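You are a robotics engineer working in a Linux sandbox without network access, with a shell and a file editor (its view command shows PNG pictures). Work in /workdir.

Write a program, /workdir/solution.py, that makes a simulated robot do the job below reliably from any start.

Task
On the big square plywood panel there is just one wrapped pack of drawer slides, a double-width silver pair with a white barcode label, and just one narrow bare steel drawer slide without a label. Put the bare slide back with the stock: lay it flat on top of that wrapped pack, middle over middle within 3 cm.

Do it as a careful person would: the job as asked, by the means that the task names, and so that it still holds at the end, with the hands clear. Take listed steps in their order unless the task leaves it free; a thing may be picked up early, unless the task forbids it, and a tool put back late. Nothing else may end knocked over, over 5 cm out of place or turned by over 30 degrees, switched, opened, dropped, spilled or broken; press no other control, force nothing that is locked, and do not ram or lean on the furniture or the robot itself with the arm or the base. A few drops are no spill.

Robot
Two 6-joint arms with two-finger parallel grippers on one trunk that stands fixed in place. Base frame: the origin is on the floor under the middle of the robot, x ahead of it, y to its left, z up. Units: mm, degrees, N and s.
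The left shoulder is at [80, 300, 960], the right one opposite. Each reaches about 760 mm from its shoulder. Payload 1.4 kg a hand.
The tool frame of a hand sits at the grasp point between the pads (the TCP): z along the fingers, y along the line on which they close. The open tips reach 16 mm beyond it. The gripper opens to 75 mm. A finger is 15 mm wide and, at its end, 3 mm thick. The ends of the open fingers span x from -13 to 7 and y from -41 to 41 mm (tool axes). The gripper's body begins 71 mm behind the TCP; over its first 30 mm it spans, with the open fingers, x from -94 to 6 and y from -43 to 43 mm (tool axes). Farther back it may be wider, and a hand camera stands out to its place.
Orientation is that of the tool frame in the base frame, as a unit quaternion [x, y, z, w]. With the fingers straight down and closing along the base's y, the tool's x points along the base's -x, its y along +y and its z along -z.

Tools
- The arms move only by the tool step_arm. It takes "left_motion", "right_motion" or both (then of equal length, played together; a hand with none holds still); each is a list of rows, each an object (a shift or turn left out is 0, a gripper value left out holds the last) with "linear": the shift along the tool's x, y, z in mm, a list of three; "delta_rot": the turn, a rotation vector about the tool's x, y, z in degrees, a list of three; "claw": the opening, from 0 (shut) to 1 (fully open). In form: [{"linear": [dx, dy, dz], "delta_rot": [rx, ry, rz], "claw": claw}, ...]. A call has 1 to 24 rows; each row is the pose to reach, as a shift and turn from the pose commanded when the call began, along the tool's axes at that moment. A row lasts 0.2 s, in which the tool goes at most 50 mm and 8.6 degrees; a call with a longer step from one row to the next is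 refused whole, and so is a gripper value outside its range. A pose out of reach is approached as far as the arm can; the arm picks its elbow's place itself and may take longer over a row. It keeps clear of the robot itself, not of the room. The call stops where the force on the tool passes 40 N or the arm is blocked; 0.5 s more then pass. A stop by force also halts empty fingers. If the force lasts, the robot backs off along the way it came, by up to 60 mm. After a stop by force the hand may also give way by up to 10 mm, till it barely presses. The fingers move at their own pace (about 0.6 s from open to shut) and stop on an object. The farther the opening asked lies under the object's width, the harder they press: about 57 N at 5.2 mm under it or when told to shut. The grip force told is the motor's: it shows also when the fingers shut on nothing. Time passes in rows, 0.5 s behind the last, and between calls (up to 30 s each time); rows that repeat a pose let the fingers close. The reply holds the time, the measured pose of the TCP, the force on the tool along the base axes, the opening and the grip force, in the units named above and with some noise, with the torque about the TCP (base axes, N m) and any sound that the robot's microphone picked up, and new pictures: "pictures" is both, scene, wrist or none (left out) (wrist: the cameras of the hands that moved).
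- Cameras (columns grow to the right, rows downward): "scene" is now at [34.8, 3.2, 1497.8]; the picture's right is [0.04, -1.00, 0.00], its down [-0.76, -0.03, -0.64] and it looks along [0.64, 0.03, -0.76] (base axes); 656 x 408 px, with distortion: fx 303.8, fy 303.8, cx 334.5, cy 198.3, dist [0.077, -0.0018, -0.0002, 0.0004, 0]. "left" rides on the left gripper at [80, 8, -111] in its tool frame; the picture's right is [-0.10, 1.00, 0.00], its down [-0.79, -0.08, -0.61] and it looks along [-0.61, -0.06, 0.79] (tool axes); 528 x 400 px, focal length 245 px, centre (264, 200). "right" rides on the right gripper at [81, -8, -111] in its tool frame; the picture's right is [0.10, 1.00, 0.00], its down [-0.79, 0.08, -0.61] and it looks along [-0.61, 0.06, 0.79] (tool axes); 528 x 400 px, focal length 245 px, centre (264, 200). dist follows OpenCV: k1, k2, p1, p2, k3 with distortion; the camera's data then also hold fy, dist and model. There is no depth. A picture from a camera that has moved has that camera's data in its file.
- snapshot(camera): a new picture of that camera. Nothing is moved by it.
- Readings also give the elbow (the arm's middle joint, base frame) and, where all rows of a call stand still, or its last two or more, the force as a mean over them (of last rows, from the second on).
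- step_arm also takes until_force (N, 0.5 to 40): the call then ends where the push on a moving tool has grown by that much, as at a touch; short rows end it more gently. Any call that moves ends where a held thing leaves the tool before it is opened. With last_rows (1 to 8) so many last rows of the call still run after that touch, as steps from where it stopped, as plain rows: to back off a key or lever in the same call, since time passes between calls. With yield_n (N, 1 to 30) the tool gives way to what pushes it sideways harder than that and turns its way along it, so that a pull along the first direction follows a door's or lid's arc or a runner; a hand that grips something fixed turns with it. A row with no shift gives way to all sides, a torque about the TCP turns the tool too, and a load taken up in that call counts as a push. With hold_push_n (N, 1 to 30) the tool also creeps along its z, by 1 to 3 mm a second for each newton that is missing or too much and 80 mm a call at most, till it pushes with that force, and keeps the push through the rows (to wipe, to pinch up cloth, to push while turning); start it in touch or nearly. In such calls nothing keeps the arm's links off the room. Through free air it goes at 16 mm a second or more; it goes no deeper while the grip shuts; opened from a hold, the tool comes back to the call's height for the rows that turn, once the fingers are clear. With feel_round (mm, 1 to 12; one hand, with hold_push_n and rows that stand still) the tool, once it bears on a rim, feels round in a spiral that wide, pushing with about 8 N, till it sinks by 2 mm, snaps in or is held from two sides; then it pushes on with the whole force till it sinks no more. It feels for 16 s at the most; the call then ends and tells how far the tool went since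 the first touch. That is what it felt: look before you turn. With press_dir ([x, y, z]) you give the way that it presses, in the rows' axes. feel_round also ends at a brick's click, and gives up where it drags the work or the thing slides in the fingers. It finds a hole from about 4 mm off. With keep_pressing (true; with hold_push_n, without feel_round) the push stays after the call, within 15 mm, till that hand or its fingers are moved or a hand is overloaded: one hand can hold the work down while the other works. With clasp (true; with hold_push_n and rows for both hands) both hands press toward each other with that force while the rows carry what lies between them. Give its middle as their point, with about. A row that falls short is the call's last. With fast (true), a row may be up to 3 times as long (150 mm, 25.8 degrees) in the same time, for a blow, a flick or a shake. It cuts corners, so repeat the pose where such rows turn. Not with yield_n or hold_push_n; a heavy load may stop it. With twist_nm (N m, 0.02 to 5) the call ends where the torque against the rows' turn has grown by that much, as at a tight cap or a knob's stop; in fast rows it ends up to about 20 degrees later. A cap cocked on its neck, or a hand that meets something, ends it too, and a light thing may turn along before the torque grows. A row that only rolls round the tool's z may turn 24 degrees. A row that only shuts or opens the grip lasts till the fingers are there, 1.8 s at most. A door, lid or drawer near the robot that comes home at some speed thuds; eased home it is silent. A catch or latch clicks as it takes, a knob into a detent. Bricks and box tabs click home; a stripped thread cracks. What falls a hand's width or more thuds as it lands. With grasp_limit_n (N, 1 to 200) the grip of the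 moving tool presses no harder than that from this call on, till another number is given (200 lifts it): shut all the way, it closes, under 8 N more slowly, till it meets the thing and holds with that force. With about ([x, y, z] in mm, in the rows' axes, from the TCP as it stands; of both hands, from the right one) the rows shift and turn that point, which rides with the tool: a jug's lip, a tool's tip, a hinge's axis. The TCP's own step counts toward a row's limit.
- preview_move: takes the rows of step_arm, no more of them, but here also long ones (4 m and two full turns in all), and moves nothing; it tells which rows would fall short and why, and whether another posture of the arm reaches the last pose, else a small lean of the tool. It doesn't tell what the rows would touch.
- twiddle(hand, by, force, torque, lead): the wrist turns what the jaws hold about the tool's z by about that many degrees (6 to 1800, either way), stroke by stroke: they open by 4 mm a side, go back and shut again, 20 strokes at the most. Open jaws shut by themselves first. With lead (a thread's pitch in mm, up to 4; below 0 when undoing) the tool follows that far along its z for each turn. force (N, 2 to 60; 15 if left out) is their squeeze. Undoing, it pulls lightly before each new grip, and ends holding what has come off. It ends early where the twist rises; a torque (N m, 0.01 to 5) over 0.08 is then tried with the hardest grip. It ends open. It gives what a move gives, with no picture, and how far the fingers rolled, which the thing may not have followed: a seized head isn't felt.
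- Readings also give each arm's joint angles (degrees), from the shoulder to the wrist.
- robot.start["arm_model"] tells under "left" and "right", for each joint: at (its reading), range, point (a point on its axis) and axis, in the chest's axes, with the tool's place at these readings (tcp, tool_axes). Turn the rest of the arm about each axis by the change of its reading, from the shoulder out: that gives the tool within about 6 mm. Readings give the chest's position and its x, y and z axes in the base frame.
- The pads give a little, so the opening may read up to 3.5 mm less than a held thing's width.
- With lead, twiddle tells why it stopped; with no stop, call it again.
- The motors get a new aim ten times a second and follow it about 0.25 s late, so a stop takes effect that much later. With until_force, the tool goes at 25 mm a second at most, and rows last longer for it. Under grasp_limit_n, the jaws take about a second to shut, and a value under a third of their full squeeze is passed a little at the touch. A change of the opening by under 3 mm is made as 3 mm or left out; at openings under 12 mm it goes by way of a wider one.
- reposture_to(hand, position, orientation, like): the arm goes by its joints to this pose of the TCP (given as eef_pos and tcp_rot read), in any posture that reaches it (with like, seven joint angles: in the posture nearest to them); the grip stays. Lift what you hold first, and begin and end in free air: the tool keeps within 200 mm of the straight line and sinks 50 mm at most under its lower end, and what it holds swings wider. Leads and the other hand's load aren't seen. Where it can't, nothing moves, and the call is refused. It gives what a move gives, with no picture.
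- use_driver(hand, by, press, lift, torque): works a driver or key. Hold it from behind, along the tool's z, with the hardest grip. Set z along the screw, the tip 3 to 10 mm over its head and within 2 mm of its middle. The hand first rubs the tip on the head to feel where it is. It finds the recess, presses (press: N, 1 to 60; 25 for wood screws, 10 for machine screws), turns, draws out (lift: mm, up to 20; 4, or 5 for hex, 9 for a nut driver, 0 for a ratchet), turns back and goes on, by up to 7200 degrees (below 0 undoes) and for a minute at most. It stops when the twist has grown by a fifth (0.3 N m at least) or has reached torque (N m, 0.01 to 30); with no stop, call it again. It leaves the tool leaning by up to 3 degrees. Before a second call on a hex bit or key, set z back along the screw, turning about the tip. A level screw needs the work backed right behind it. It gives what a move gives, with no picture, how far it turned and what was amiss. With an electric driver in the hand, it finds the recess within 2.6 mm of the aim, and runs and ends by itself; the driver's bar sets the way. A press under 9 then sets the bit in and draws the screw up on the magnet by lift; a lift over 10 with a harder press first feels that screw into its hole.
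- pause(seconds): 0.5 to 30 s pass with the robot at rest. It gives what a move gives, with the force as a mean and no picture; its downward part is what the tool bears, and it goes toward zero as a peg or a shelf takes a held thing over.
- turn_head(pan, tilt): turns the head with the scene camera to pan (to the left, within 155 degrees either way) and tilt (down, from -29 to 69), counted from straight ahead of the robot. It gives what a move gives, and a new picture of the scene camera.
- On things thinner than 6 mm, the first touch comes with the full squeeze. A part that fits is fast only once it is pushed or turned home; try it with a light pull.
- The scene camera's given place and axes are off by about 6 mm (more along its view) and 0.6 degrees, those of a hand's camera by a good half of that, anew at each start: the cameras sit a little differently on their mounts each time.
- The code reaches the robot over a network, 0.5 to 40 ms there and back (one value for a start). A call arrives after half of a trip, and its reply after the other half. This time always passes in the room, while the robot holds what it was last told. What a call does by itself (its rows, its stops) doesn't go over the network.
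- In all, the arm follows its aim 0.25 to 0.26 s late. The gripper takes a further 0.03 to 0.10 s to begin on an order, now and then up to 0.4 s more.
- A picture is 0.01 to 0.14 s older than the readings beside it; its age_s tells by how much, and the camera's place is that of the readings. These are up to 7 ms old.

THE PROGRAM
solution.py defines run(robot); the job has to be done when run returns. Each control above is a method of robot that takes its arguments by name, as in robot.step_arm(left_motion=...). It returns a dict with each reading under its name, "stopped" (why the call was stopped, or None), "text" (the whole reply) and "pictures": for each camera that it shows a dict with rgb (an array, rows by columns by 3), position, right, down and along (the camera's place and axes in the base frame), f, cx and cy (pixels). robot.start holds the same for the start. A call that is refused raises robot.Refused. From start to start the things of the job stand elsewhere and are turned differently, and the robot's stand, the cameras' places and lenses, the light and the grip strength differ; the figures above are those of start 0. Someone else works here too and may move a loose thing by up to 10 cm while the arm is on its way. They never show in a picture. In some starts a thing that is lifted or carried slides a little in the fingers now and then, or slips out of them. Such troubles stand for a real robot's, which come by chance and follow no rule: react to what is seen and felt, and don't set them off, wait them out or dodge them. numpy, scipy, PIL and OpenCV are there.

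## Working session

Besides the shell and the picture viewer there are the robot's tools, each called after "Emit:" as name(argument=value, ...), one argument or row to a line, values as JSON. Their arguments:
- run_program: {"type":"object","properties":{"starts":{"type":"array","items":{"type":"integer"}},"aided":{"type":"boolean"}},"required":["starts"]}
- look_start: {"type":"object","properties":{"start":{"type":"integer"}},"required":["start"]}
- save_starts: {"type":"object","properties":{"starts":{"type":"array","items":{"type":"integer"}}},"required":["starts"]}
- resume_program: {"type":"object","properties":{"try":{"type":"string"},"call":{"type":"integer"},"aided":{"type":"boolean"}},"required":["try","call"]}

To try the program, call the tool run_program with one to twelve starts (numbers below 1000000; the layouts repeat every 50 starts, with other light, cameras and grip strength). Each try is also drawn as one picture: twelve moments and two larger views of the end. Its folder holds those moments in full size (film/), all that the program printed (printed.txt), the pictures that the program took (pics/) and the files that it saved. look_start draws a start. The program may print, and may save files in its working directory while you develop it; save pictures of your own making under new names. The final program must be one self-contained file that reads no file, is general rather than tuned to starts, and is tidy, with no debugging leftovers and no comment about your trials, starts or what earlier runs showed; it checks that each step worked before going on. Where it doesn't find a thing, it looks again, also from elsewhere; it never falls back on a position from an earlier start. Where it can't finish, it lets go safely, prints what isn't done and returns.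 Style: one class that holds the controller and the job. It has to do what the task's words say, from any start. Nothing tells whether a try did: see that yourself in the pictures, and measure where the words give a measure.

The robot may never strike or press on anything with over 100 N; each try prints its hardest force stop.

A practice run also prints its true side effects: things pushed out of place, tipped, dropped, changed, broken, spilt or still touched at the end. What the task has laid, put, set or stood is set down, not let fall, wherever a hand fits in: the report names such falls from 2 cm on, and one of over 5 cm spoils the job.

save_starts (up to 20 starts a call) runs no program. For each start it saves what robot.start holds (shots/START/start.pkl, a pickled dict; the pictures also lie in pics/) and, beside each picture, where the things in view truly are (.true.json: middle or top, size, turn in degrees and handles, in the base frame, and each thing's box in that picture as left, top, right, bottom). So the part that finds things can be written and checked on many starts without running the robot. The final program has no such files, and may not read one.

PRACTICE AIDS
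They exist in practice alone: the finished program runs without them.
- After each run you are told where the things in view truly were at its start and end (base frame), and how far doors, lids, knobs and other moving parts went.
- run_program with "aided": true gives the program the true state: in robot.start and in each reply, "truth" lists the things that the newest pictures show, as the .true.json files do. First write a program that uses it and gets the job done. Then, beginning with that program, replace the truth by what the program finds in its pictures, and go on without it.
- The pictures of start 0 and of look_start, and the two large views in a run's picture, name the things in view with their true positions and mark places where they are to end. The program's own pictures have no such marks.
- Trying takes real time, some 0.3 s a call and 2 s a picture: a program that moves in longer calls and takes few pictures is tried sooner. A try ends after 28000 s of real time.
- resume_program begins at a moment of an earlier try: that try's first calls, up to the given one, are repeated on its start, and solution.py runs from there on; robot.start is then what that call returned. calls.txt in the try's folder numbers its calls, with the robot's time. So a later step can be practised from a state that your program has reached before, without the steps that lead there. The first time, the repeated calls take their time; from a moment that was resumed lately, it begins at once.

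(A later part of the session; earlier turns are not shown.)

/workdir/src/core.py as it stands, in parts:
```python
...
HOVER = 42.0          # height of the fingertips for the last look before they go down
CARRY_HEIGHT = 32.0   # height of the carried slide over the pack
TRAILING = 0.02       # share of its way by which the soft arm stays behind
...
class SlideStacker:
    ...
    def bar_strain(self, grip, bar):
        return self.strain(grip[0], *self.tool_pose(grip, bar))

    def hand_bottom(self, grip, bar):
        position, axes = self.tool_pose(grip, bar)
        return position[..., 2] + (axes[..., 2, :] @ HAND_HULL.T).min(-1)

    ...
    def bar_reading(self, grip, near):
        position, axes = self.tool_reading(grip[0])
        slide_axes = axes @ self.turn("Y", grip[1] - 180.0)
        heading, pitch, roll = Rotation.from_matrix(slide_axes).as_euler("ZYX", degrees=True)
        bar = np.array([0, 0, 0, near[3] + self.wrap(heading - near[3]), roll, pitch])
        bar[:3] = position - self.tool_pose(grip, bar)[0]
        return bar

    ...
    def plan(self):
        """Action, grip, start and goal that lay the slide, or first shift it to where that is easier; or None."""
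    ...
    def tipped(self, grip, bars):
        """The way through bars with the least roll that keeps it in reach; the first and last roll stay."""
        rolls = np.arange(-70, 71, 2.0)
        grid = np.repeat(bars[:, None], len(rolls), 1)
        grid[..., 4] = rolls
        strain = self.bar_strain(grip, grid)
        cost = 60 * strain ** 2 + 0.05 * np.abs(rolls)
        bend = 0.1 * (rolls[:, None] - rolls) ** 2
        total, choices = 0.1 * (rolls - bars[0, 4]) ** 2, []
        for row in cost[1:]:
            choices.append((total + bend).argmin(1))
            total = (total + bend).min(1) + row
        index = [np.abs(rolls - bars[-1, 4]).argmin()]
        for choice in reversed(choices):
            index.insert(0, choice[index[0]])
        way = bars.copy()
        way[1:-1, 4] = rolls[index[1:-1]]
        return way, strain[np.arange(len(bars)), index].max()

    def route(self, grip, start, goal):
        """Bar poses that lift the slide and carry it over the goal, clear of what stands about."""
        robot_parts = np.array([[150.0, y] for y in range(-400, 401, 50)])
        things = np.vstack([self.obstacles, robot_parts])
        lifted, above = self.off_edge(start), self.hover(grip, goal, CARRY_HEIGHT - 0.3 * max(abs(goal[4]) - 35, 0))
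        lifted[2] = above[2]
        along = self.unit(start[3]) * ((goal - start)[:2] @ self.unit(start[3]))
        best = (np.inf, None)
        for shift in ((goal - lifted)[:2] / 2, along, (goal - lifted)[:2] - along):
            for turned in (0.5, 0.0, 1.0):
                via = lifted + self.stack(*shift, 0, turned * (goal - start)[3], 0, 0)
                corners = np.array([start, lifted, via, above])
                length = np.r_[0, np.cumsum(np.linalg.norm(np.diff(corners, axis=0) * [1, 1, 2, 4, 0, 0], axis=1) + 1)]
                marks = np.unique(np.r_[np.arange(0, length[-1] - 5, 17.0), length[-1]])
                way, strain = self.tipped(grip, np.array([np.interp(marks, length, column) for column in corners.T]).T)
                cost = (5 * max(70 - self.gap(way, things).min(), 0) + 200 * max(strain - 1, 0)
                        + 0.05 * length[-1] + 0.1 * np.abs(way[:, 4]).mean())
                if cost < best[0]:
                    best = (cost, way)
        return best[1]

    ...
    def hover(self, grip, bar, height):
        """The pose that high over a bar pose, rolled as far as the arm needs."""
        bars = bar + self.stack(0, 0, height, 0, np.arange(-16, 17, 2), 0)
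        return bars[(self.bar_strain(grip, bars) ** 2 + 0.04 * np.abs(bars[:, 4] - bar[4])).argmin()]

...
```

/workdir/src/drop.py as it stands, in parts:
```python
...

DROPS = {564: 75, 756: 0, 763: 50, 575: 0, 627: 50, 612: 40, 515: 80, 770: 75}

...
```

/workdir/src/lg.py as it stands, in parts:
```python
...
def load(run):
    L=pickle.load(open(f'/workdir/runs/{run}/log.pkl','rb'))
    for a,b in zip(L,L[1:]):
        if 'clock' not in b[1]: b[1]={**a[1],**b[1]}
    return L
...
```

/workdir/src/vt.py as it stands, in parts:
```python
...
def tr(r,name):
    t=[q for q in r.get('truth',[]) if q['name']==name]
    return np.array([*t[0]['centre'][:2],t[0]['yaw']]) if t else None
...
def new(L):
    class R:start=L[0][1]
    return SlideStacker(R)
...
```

View /workdir/runs/023_start125/film.png

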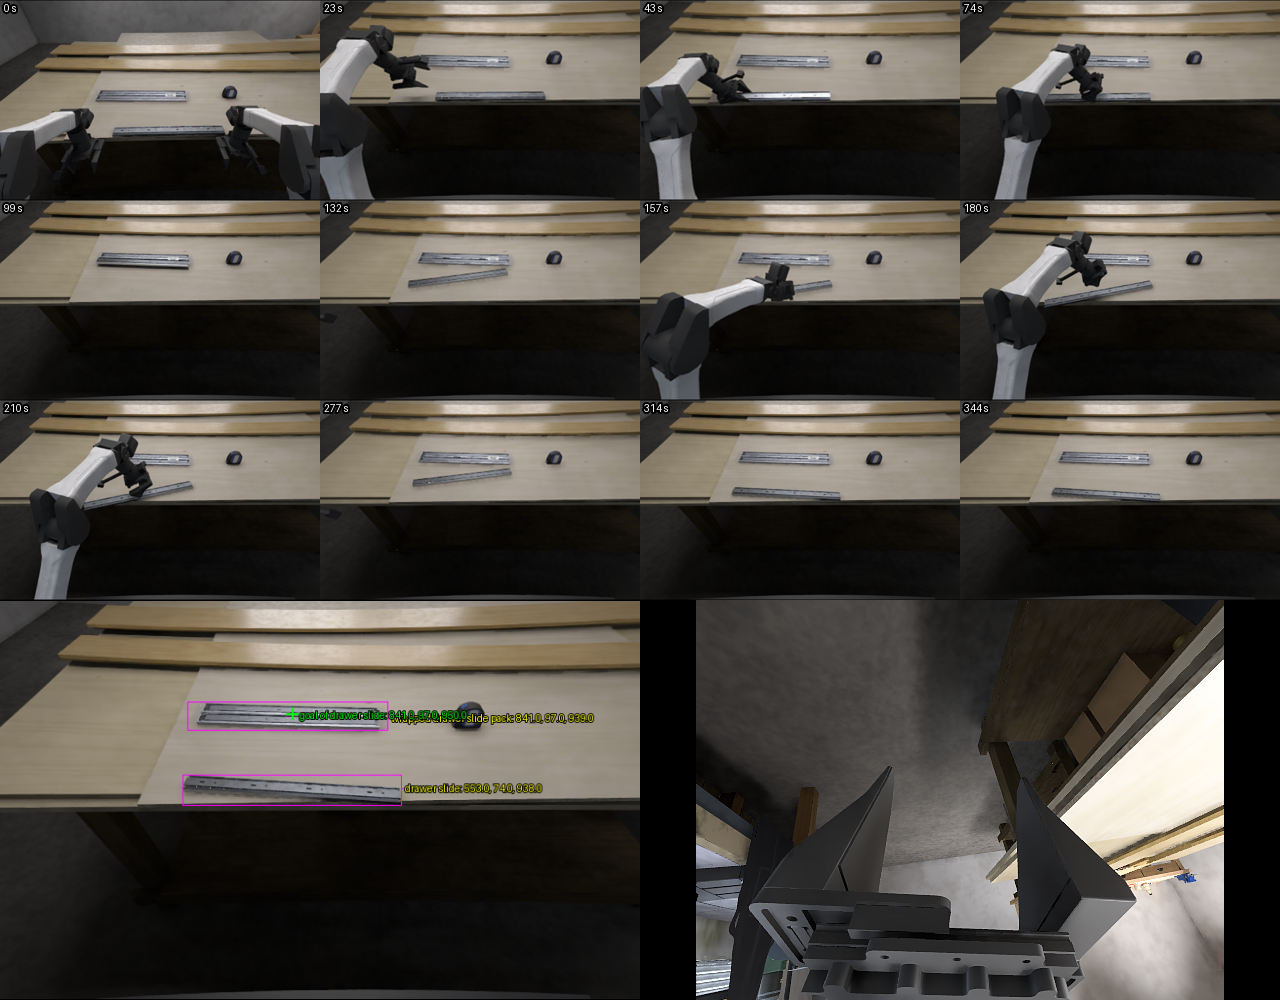

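```bash
cd /workdir/runs/023_start125; ls pics | tr '\n' ' '; ls film; grep -v step_arm calls.txt | tr '\n' ';'; ls pics/*.json | head -3; cat pics/$(ls pics | grep json | sed -n 5p)
```

```text
000_left.json 000_left.png 000_right.json 000_right.png 000_scene.json 000_scene.png 009_scene.json 009_scene.png 014_left.json 014_left.png 014_scene.json 014_scene.png 037_scene.json 037_scene.png 042_left.json 042_left.png 042_scene.json 042_scene.png 050_scene.json 050_scene.png 061_scene.json 061_scene.png 066_left.json 066_left.png 066_scene.json 066_scene.png 078_scene.json 078_scene.png 083_left.json 083_left.png 083_scene.json 083_scene.png 096_scene.json 096_scene.png 101_left.json 101_left.png 101_scene.json 101_scene.png 114_scene.json 114_scene.png 119_left.json 119_left.png 119_scene.json 119_scene.png 126_scene.json 126_scene.png 137_scene.json 137_scene.png 141_left.json 141_left.png 141_scene.json 141_scene.png 153_scene.json 153_scene.png 157_left.json 157_left.png 157_scene.json 157_scene.png 169_scene.json 169_scene.png 173_left.json 173_left.png 173_scene.json 173_scene.png 187_scene.json 187_scene.png 00_0s.png
01_23s.png
02_43s.png
03_74s.png
04_99s.png
05_132s.png
06_157s.png
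07_180s.png
08_210s.png
09_277s.png
10_314s.png
11_344s.png
3 6.6 s reposture_to;6 13.2 s reposture_to;7 14.4 s turn_head;29 55.2 s reposture_to;30 56.2 s turn_head;49 98.2 s reposture_to;50 99.2 s turn_head;63 134.3 s reposture_to;64 135.3 s turn_head;78 167.3 s reposture_to;79 168.3 s turn_head;94 197.8 s reposture_to;95 198.8 s turn_head;115 243.8 s reposture_to;116 244.8 s turn_head;130 279.4 s reposture_to;131 280.4 s turn_head;145 313.1 s reposture_to;146 314.1 s turn_head;162 342.9 s reposture_to;163 343.9 s turn_head;pics/000_left.json
pics/000_right.json
pics/000_scene.json
{"position": [512.2, 69.9, 1130.3], "right": [-0.9639, 0.0873, -0.2516], "down": [0.0521, 0.9883, 0.1432], "along": [0.2612, 0.125, -0.9572], "f": 244.6, "cx": 264.0, "cy": 200.0, "age_s": 0.081}
```

```bash
cd /workdir/src; cp ../solution.py final_v1.py; sed -i 's/    def drag(s,way): super().drag(way);s.log.append(.drag.);s.place(s.slide\[:2\]+way)/    def drag(s,way):\n        if not super().drag(way): return False\n        s.log.append("drag");s.place(s.slide[:2]+way);return True/' fuzz.py; cat core.py see.py job.py dev.py > ../solution.py
```

```text
(no output)
```

Emit:
run_program(
  starts=[125,100],
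  aided=true,
)

```text
start 125: the program ran to its end; ended at 211 s after 98 calls; force stops 0; side effects: none; picture: runs/024_start125/film.png
truly, at the start (base frame, mm): drawer slide middle [544.0, -39.0, 938.0], turned 90.0 degrees; wrapped drawer slide pack middle [812.0, 102.0, 939.0], turned -92.0 degrees; slide inner rail middle [544.0, -44.0, 942.0], slid to -0.0 (shut 0.0, open 240.0); slide middle rail middle [544.0, -39.0, 936.0], slid to 0.0 (shut 0.0, open 240.0); tape measure middle [800.0, -400.0, 965.0], turned 90.0 degrees
truly, at the end (base frame, mm): drawer slide middle [805.0, 92.0, 953.0], turned 86.0 degrees; wrapped drawer slide pack middle [819.0, 101.0, 939.0], turned -92.0 degrees
truly, parts that move: slide inner rail slides from 0 (shut) to 240 (open) mm: -0 at the start, -0 to -0 on the way, 0 at the end; slide middle rail slides from 0 (shut) to 240 (open) mm: 0 at the start, 0 to 0.1 on the way, 0 at the end
S [553 -29 932 90] m0.73 e24 gap 188 miss [-263 -137] TRUE [-268 -141] z938 t0 yaw2 abs[9 9]
 plan shift ('left', -30, 110) -4 [553 130  90  -8] 
 hover n0 w[-3  0]/0.91
S [561 126 932 93] m0.61 e35 gap 165 miss [-256  18] TRUE [-261  18] z938 t0 yaw5 abs[10 6]
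 plan lay ('left', 30, 0) 8 [816 109 -91  68] 
 hover n0 w[-14  -1]/0.67
Trying again: stopped in row 14 (left hand): the arm was blocked (hand on something outside); the commanded pose is now the measured one
S [784 116 932 88] m0.60 e258 gap 0 miss [-37  9] TRUE [-45  0] z953 t0 yaw-1 abs[12 15]
 plan DRAG [-130.     3.4]
 hover n0 w[-12  -1]/0.97
S [665 112 932 103] m0.47 e138 gap 26 miss [-157  5] TRUE [-160  7] z938 t0 yaw15 abs[8 4]
 plan shift ('left', -30, 160) -11 [574 194 103  -4] DRAG [-102.2  -24. ]
 hover n0 w[-10   0]/0.94
S [584 98 932 118] m0.56 e57 gap 46 miss [-237  -8] TRUE [-239 -13] z938 t0 yaw30 abs[6 10]
 plan lay ('left', 35, 0) 4 [815 110 -91  66] DRAG [-21.9 -12.1]
 hover n0 w[-15  -3]/0.85
 over foot 964 z 987
S [810 99 947 86] m0.90 e284 gap 0 miss [-13 -7] TRUE [-14 -9] z953 t0 yaw-2 abs[5 7]
Done: the slide lies on the pack, 15 mm from its middle.

start 100: the program ran to its end; ended at 239 s after 115 calls; force stops 0; side effects: none; picture: runs/024_start100/film.png
truly, at the start (base frame, mm): drawer slide middle [555.0, -196.0, 938.0], turned 90.0 degrees; wrapped drawer slide pack middle [662.0, 108.0, 939.0], turned -88.0 degrees; slide inner rail middle [555.0, -201.0, 942.0], slid to -0.0 (shut 0.0, open 240.0); slide middle rail middle [555.0, -196.0, 936.0], slid to 0.0 (shut 0.0, open 240.0)
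truly, at the end (base frame, mm): drawer slide middle [664.0, 102.0, 953.0], turned 92.0 degrees; wrapped drawer slide pack middle [661.0, 108.0, 939.0], turned -88.0 degrees
truly, parts that move: slide inner rail slides from 0 (shut) to 240 (open) mm: -0 at the start, -0 to -0 on the way, 0 at the end; slide middle rail slides from 0 (shut) to 240 (open) mm: 0 at the start, 0 to 0 on the way, 0 at the end
S [565 -201 932  90] m0.55 e88 gap 36 miss [-103 -296] TRUE [-107 -304] z938 t0 yaw-2 abs[10 -5]
 plan lay ('right', -25, 0) 8 [670 101 -88  54] DRAG [-50.   0.]
 hover n0 w[-11   0]/0.68
S [512 -197 932  84] m0.65 e35 gap 65 miss [-155 -293] TRUE [-158 -302] z938 t0 yaw-7 abs[8 -3]
 plan lay ('right', -25, 0) 0 [671 101 -88  50] 
 hover n0 w[-9  0]/1.09
Trying again: stopped in row 15 (right hand): the held thing left the tool; the commanded pose is now the measured one
S [634  5 947 94] m0.74 e159 gap 0 miss [-33 -90] TRUE [-31 -96] z953 t0 yaw1 abs[3 -6]
 plan DRAG [-119.6   -9.7]
 hover n0 w[-8  0]/0.90
S [529 -15 932 91] m0.55 e53 gap 70 miss [-137 -110] TRUE [-140 -111] z938 t0 yaw-1 abs[ 8 -12]
 plan lay ('left', 35, 0) 8 [669  97 -88  34] DRAG [-15.   -0.3]
 hover n0 w[-3  0]/0.90
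Trying again: stopped in row 1 (left hand): the held thing left the tool; the commanded pose is now the measured one
S [540 -9 932 90] m0.49 e65 gap 54 miss [-126 -105] TRUE [-129 -110] z938 t0 yaw-2 abs[8 -7]
 plan shift ('left', -25, 110) -4 [520  90  90  -4] DRAG [-25.  -0.]
 hover n0 w[-7  0]/1.17
S [521 88 932 91] m0.55 e47 gap 75 miss [-145  -7] TRUE [-148 -13] z938 t0 yaw-1 abs[8 -6]
 plan lay ('left', -30, 0) 0 [670  95  91 -34] DRAG [-10.   -0.2]
 hover n0 w[-9  0]/1.09
 over foot 967 z 986
S [667 88 947 91] m0.76 e193 gap 0 miss [0 -6] TRUE [3 -6] z953 t0 yaw0 abs[ 3 -13]
Done: the slide lies on the pack, 7 mm from its middle.
```

```bash
cd /workdir/src; cat > d6.py <<'EOF'
from vt import *
run=sys.argv[1];L=load(run);j=new(L)
for i,(t,r,x) in enumerate(L):
    if t=='grip':
        g,b=x['grip'],x['bar'];h=g[0];print('--',run,g,b,'pack',x['pack'][:4])
        k0=max(k for k in range(i) if L[k][0]=='hover')
        print('   true',tr(L[k0][1],'drawer slide'),tr(L[k0][1],'wrapped drawer slide pack'))
        for t2,r2,x2 in L[i:i+9]:
            if t2=='reposture_to': break
            j.reply=r2;tt=[(q['centre'],q['tilt'],q['foot_top_z']) for q in r2.get('truth',[]) if q['name']=='drawer slide'] if r2.get('pictures') else ''
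            print('  ',t2[:5],r2['clock'],j.bar_reading(g,b),r2[h+'_force'],r2[h+'_grip_width'],np.array(r2[h+'_joint angles'])[[1,3,4]],(r2['stopped'] or '')[:20],tt,[l[:60] for l in r2['text'].split('\n') if 'sound' in l or 'reach' in l or 'heard' in l])
EOF
python d6.py 024_start125; python - <<'EOF'
from vt import *
L=load('024_start125');j=new(L)
G=[x for t,r,x in L if t=='grip'];x=G[1]
j.slide,j.pack=x['slide'],x['pack'];j.edge=(527,0);j.sight_error=np.array([-3.,0])
a,g,s,goal=j.plan();j.sight_error=np.array([-14.,-1]);w=j.route(g,s,goal);print(g,goal);print(np.c_[w,j.bar_strain(g,w),j.hand_bottom(g,w)])
EOF
```

```text
-- 024_start125 ('left', -30, 110, 45.0) [553.6 -29.4 932.   90.1  -4.    0. ] pack [817.5 108.1 932.   88.5]
   true [544. -39.  90.] [812. 102. -92.]
   grip 33.7 [541.5 -31.5 935.2  89.4  -2.3   1.8] [3.5, 0.0, 5.1] 45.1 [50.9 48.8 71.8]   []
   step_ 35.9 [541.9 -32.5 937.5  89.5  -4.4   0.9] [10.2, 0.1, -2.8] 45.1 [48.4 51.9 68.9]   []
   step_ 38.8 [543.6 131.4 936.3  90.1 -10.6  -0.7] [15.9, 2.3, -2.4] 44.9 [43.3 59.4 71.3]   []
   step_ 39.5 [543.3 131.3 936.1  90.1 -10.6  -0.7] [7.3, 1.2, -3.4] 44.9 [43.3 59.5 71.2]   []
   shift 40.3 [541.7 131.5 941.7  89.3 -12.   -0.9] [-0.5, -1.1, -6.7] 44.9 [42.4 59.5 71.2]   []
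   step_ 41.0 [539.  129.9 939.5  89.1  -9.8  -0.6] [-11.5, -2.0, -5.7] 44.9 [44.3 56.9 74. ]   []
   step_ 42.5 [539.3 128.7 930.2  89.1  -9.3   0. ] [-8.2, -1.1, 1.1] 44.9 [45.1 58.2 72.6]   []
   step_ 43.2 [539.1 128.2 930.5  88.9  -9.9   0.2] [5.1, 2.1, 6.6] 44.9 [44.5 59.5 71.4]   []
   step_ 44.0 [539.2 128.1 930.4  88.9  -9.9   0.2] [3.2, 0.8, 6.4] 44.9 [44.5 59.5 71.4]   []
-- 024_start125 ('left', 30, 0, 45.0) [561.3 126.4 932.  -86.2   8.    0. ] pack [817.5 108.1 932.   88.5]
   true [551. 120.  93.] [812. 102. -92.]
   grip 74.5 [540.9 124.6 930.  -86.4   7.2  -0.5] [-2.7, 1.5, 4.4] 45.6 [42.3 54.8 65.6]   []
   step_ 77.9 [567.8 124.5 957.  -86.6  18.1   0.7] [0.4, 0.0, -7.9] 45.6 [37.8 57.6 57.9]   []
   step_ 81.7 [781.2 109.4 947.8 -91.2  63.9   0.3] [1.3, -0.1, 0.8] 45.6 [57.5 51.4  5. ] stopped in row 14 (l [([763.0, 102.0, 959.0], 56, [932.0, 985.0])] []
   step_ 82.5 [781.6 108.5 947.7 -91.3  64.1   0.3] [5.5, -1.1, 2.4] 45.6 [57.5 51.5  4.7]   []
   step_ 83.8 [785.4 108.2 945.8 -91.2  66.1  -0.1] [-12.0, 2.4, 2.6] 45.6 [57.7 53.5  0.4]   []
   step_ 84.5 [785.1 108.4 946.9 -91.2  66.1  -0.1] [-6.3, 1.5, -0.6] 45.6 [57.6 53.5  0.6]   []
   step_ 85.8 [787.1 107.6 952.  -91.4  67.   -0.3] [-1.3, 0.7, 0.7] 55.4 [57.5 53.4 -0.2]   []
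   step_ 88.0 [754.5 127.1 980.  -91.2  64.6   0.3] [7.4, -1.9, 0.7] 55.4 [46.7 64.4  2.3]   []
   step_ 93.3 [ 485.3  539.8 1038.8   10.8    5.6  -16.1] [4.0, 2.8, 0.4] 55.4 [14.  81.3 39.2]   []
-- 024_start125 ('left', 35, 0, 45.0) [584.5  98.6 932.  -61.1   4.    0. ] pack [822.5 107.3 932.   88.4]
   true [578.  88. 118.] [817. 101. -92.]
   grip 185.2 [568.3  96.5 937.2 -60.9   3.5  -0.6] [-5.8, 1.7, -0.1] 44.9 [43.2 54.2 53.1]   []
   step_ 187.9 [572.2  99.6 960.7 -61.6  15.1   1.4] [9.3, -2.1, -4.5] 44.9 [36.9 60.  48.4]   []
   over 191.5 [796.9 111.5 980.7 -90.8  72.    0.4] [-10.2, 1.6, -5.3] 45.1 [57.6 51.6 -3. ]  [([780.0, 96.0, 987.0], 67, [964.0, 1011.0])] []
   step_ 192.6 [800.3 110.3 965.7 -91.   67.1   0.5] [-7.8, 1.0, -6.7] 45.1 [62.6 40.9  7.4]   []
   step_ 195.9 [801.3 108.9 960.3 -91.6  68.5   0.2] [-14.8, 3.3, 0.7] 45.1 [62.2 44.1  3.2]   []
   set 196.6 [800.7 108.9 961.2 -91.5  67.9   0.3] [-8.0, 1.0, 0.4] 45.1 [62.3 43.3  4.4]   []
   step_ 197.3 [802.8 108.4 965.9 -91.4  69.    0.1] [2.8, -0.1, 2.1] 54.7 [62.3 43.2  3.5]   []
   step_ 199.6 [769.4 131.6 979.3 -91.   63.6   0.6] [7.9, -1.9, 1.1] 55.0 [52.  54.6  7.9]   []
   step_ 205.0 [ 509.9  531.8 1034.2    5.2    6.8  -10.4] [5.8, 4.0, 2.7] 55.0 [19.  75.1 41.3]   []
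('left', 30, 0, 45.0) [816.8 109.2 947.  -91.5  68.    0. ]
[[ 561.3  126.4  932.   -86.2    8.     0.     0.1  983.7]
 [ 565.8  126.4  940.1  -86.2   12.     0.     0.   990.7]
 [ 570.3  126.4  948.2  -86.2   14.     0.     0.   998.2]
 [ 574.8  126.4  956.2  -86.2   16.     0.     0.  1005.6]
 [ 579.3  126.4  964.3  -86.2   18.     0.     0.  1013. ]
 [ 588.8  125.9  969.1  -86.4   20.     0.     0.  1017. ]
 [ 605.6  124.7  969.1  -86.7   24.     0.     0.  1015.2]
 [ 622.3  123.5  969.1  -87.1   26.     0.     0.  1014.3]
 [ 639.1  122.2  969.1  -87.5   30.     0.     0.  1012.2]
 [ 655.8  121.   969.1  -87.9   34.     0.     0.  1009.9]
 [ 672.6  119.8  969.1  -88.3   38.     0.     0.  1007.4]
 [ 689.3  118.5  969.1  -88.6   42.     0.     0.  1004.8]
 [ 706.1  117.3  969.1  -89.    46.     0.     0.  1001.9]
 [ 722.8  116.1  969.1  -89.4   50.     0.     0.   998.9]
 [ 739.5  114.8  969.1  -89.8   54.     0.     0.   994.7]
 [ 756.3  113.6  969.1  -90.1   58.     0.     0.   989.4]
 [ 773.   112.4  969.1  -90.5   62.     0.     0.   984. ]
 [ 789.8  111.2  969.1  -90.9   66.     0.     0.   978.5]
 [ 806.5  109.9  969.1  -91.3   70.     0.     0.   973. ]
 [ 816.8  109.2  969.1  -91.5   72.     0.     0.2  970.2]]
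```

```bash
cd /workdir/src; python - <<'EOF'
c=open('core.py').read()
def rep(t,a,b):
    assert t.count(a)==1,(t.count(a),a)
    return t.replace(a,b)
c=rep(c,"CARRY_HEIGHT = 32.0 ","CARRY_HEIGHT = 46.0 ")
c=rep(c,"self.hover(grip, goal, CARRY_HEIGHT - 0.3 * max(abs(goal[4]) - 35, 0))","self.hover(grip, goal, CARRY_HEIGHT)")
c=rep(c,"rolls = np.arange(-70, 71, 2.0)","rolls = np.arange(-80, 81, 2.0)")
open('core.py','w').write(c)
d=open('drop.py').read()
d=d.replace("DROPS = {564: 75, 756: 0, 763: 50, 575: 0, 627: 50, 612: 40, 515: 80, 770: 75}","DROPS = {812: 90, 805: 130, 756: 0, 763: 60, 736: 30, 719: 100, 770: 160}")
open('drop.py','w').write(d)
EOF
python - <<'EOF'
from vt import *
L=load('024_start125');j=new(L)
G=[x for t,r,x in L if t=='grip'];x=G[1]
for se in(-14,0,12):
  j.slide,j.pack=x['slide'],x['pack'];j.edge=(527,0);j.sight_error=np.array([-3.,0])
  a,g,s,goal=j.plan();j.sight_error=np.array([se,-1.]);w=j.route(g,s,goal);print(g,goal);print(np.c_[w,j.bar_strain(g,w),j.hand_bottom(g,w)][-4:])
EOF
cat core.py see.py job.py dev.py drop.py > ../solution.py
```

```text
('left', 30, 0, 45.0) [816.8 109.2 947.  -91.5  68.    0. ]
[[ 776.8  112.1  993.   -89.7   64.     0.     0.  1005.1]
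 [ 793.4  110.9  993.   -90.5   68.     0.     0.   999.6]
 [ 809.9  109.7  993.   -91.2   72.     0.     0.2  994.1]
 [ 816.8  109.2  993.   -91.5   74.     0.     0.2  991.3]]
('left', 30, 0, 45.0) [816.8 109.2 947.  -91.5  68.    0. ]
[[777.3 112.1 993.  -90.6  68.    0.    0.  999.6]
 [794.  110.8 993.  -91.   74.    0.    0.  991.3]
 [810.8 109.6 993.  -91.4  78.    0.    0.1 985.8]
 [816.8 109.2 993.  -91.5  80.    0.    0.2 983. ]]
('left', 30, 0, 45.0) [816.8 109.2 947.  -91.5  68.    0. ]
[[777.3 112.1 993.  -90.6  72.    0.    0.  994.1]
 [794.  110.8 993.  -91.   76.    0.    0.1 988.5]
 [810.8 109.6 993.  -91.4  80.    0.    0.5 983. ]
 [816.8 109.2 993.  -91.5  84.    0.    0.4 977.6]]
```

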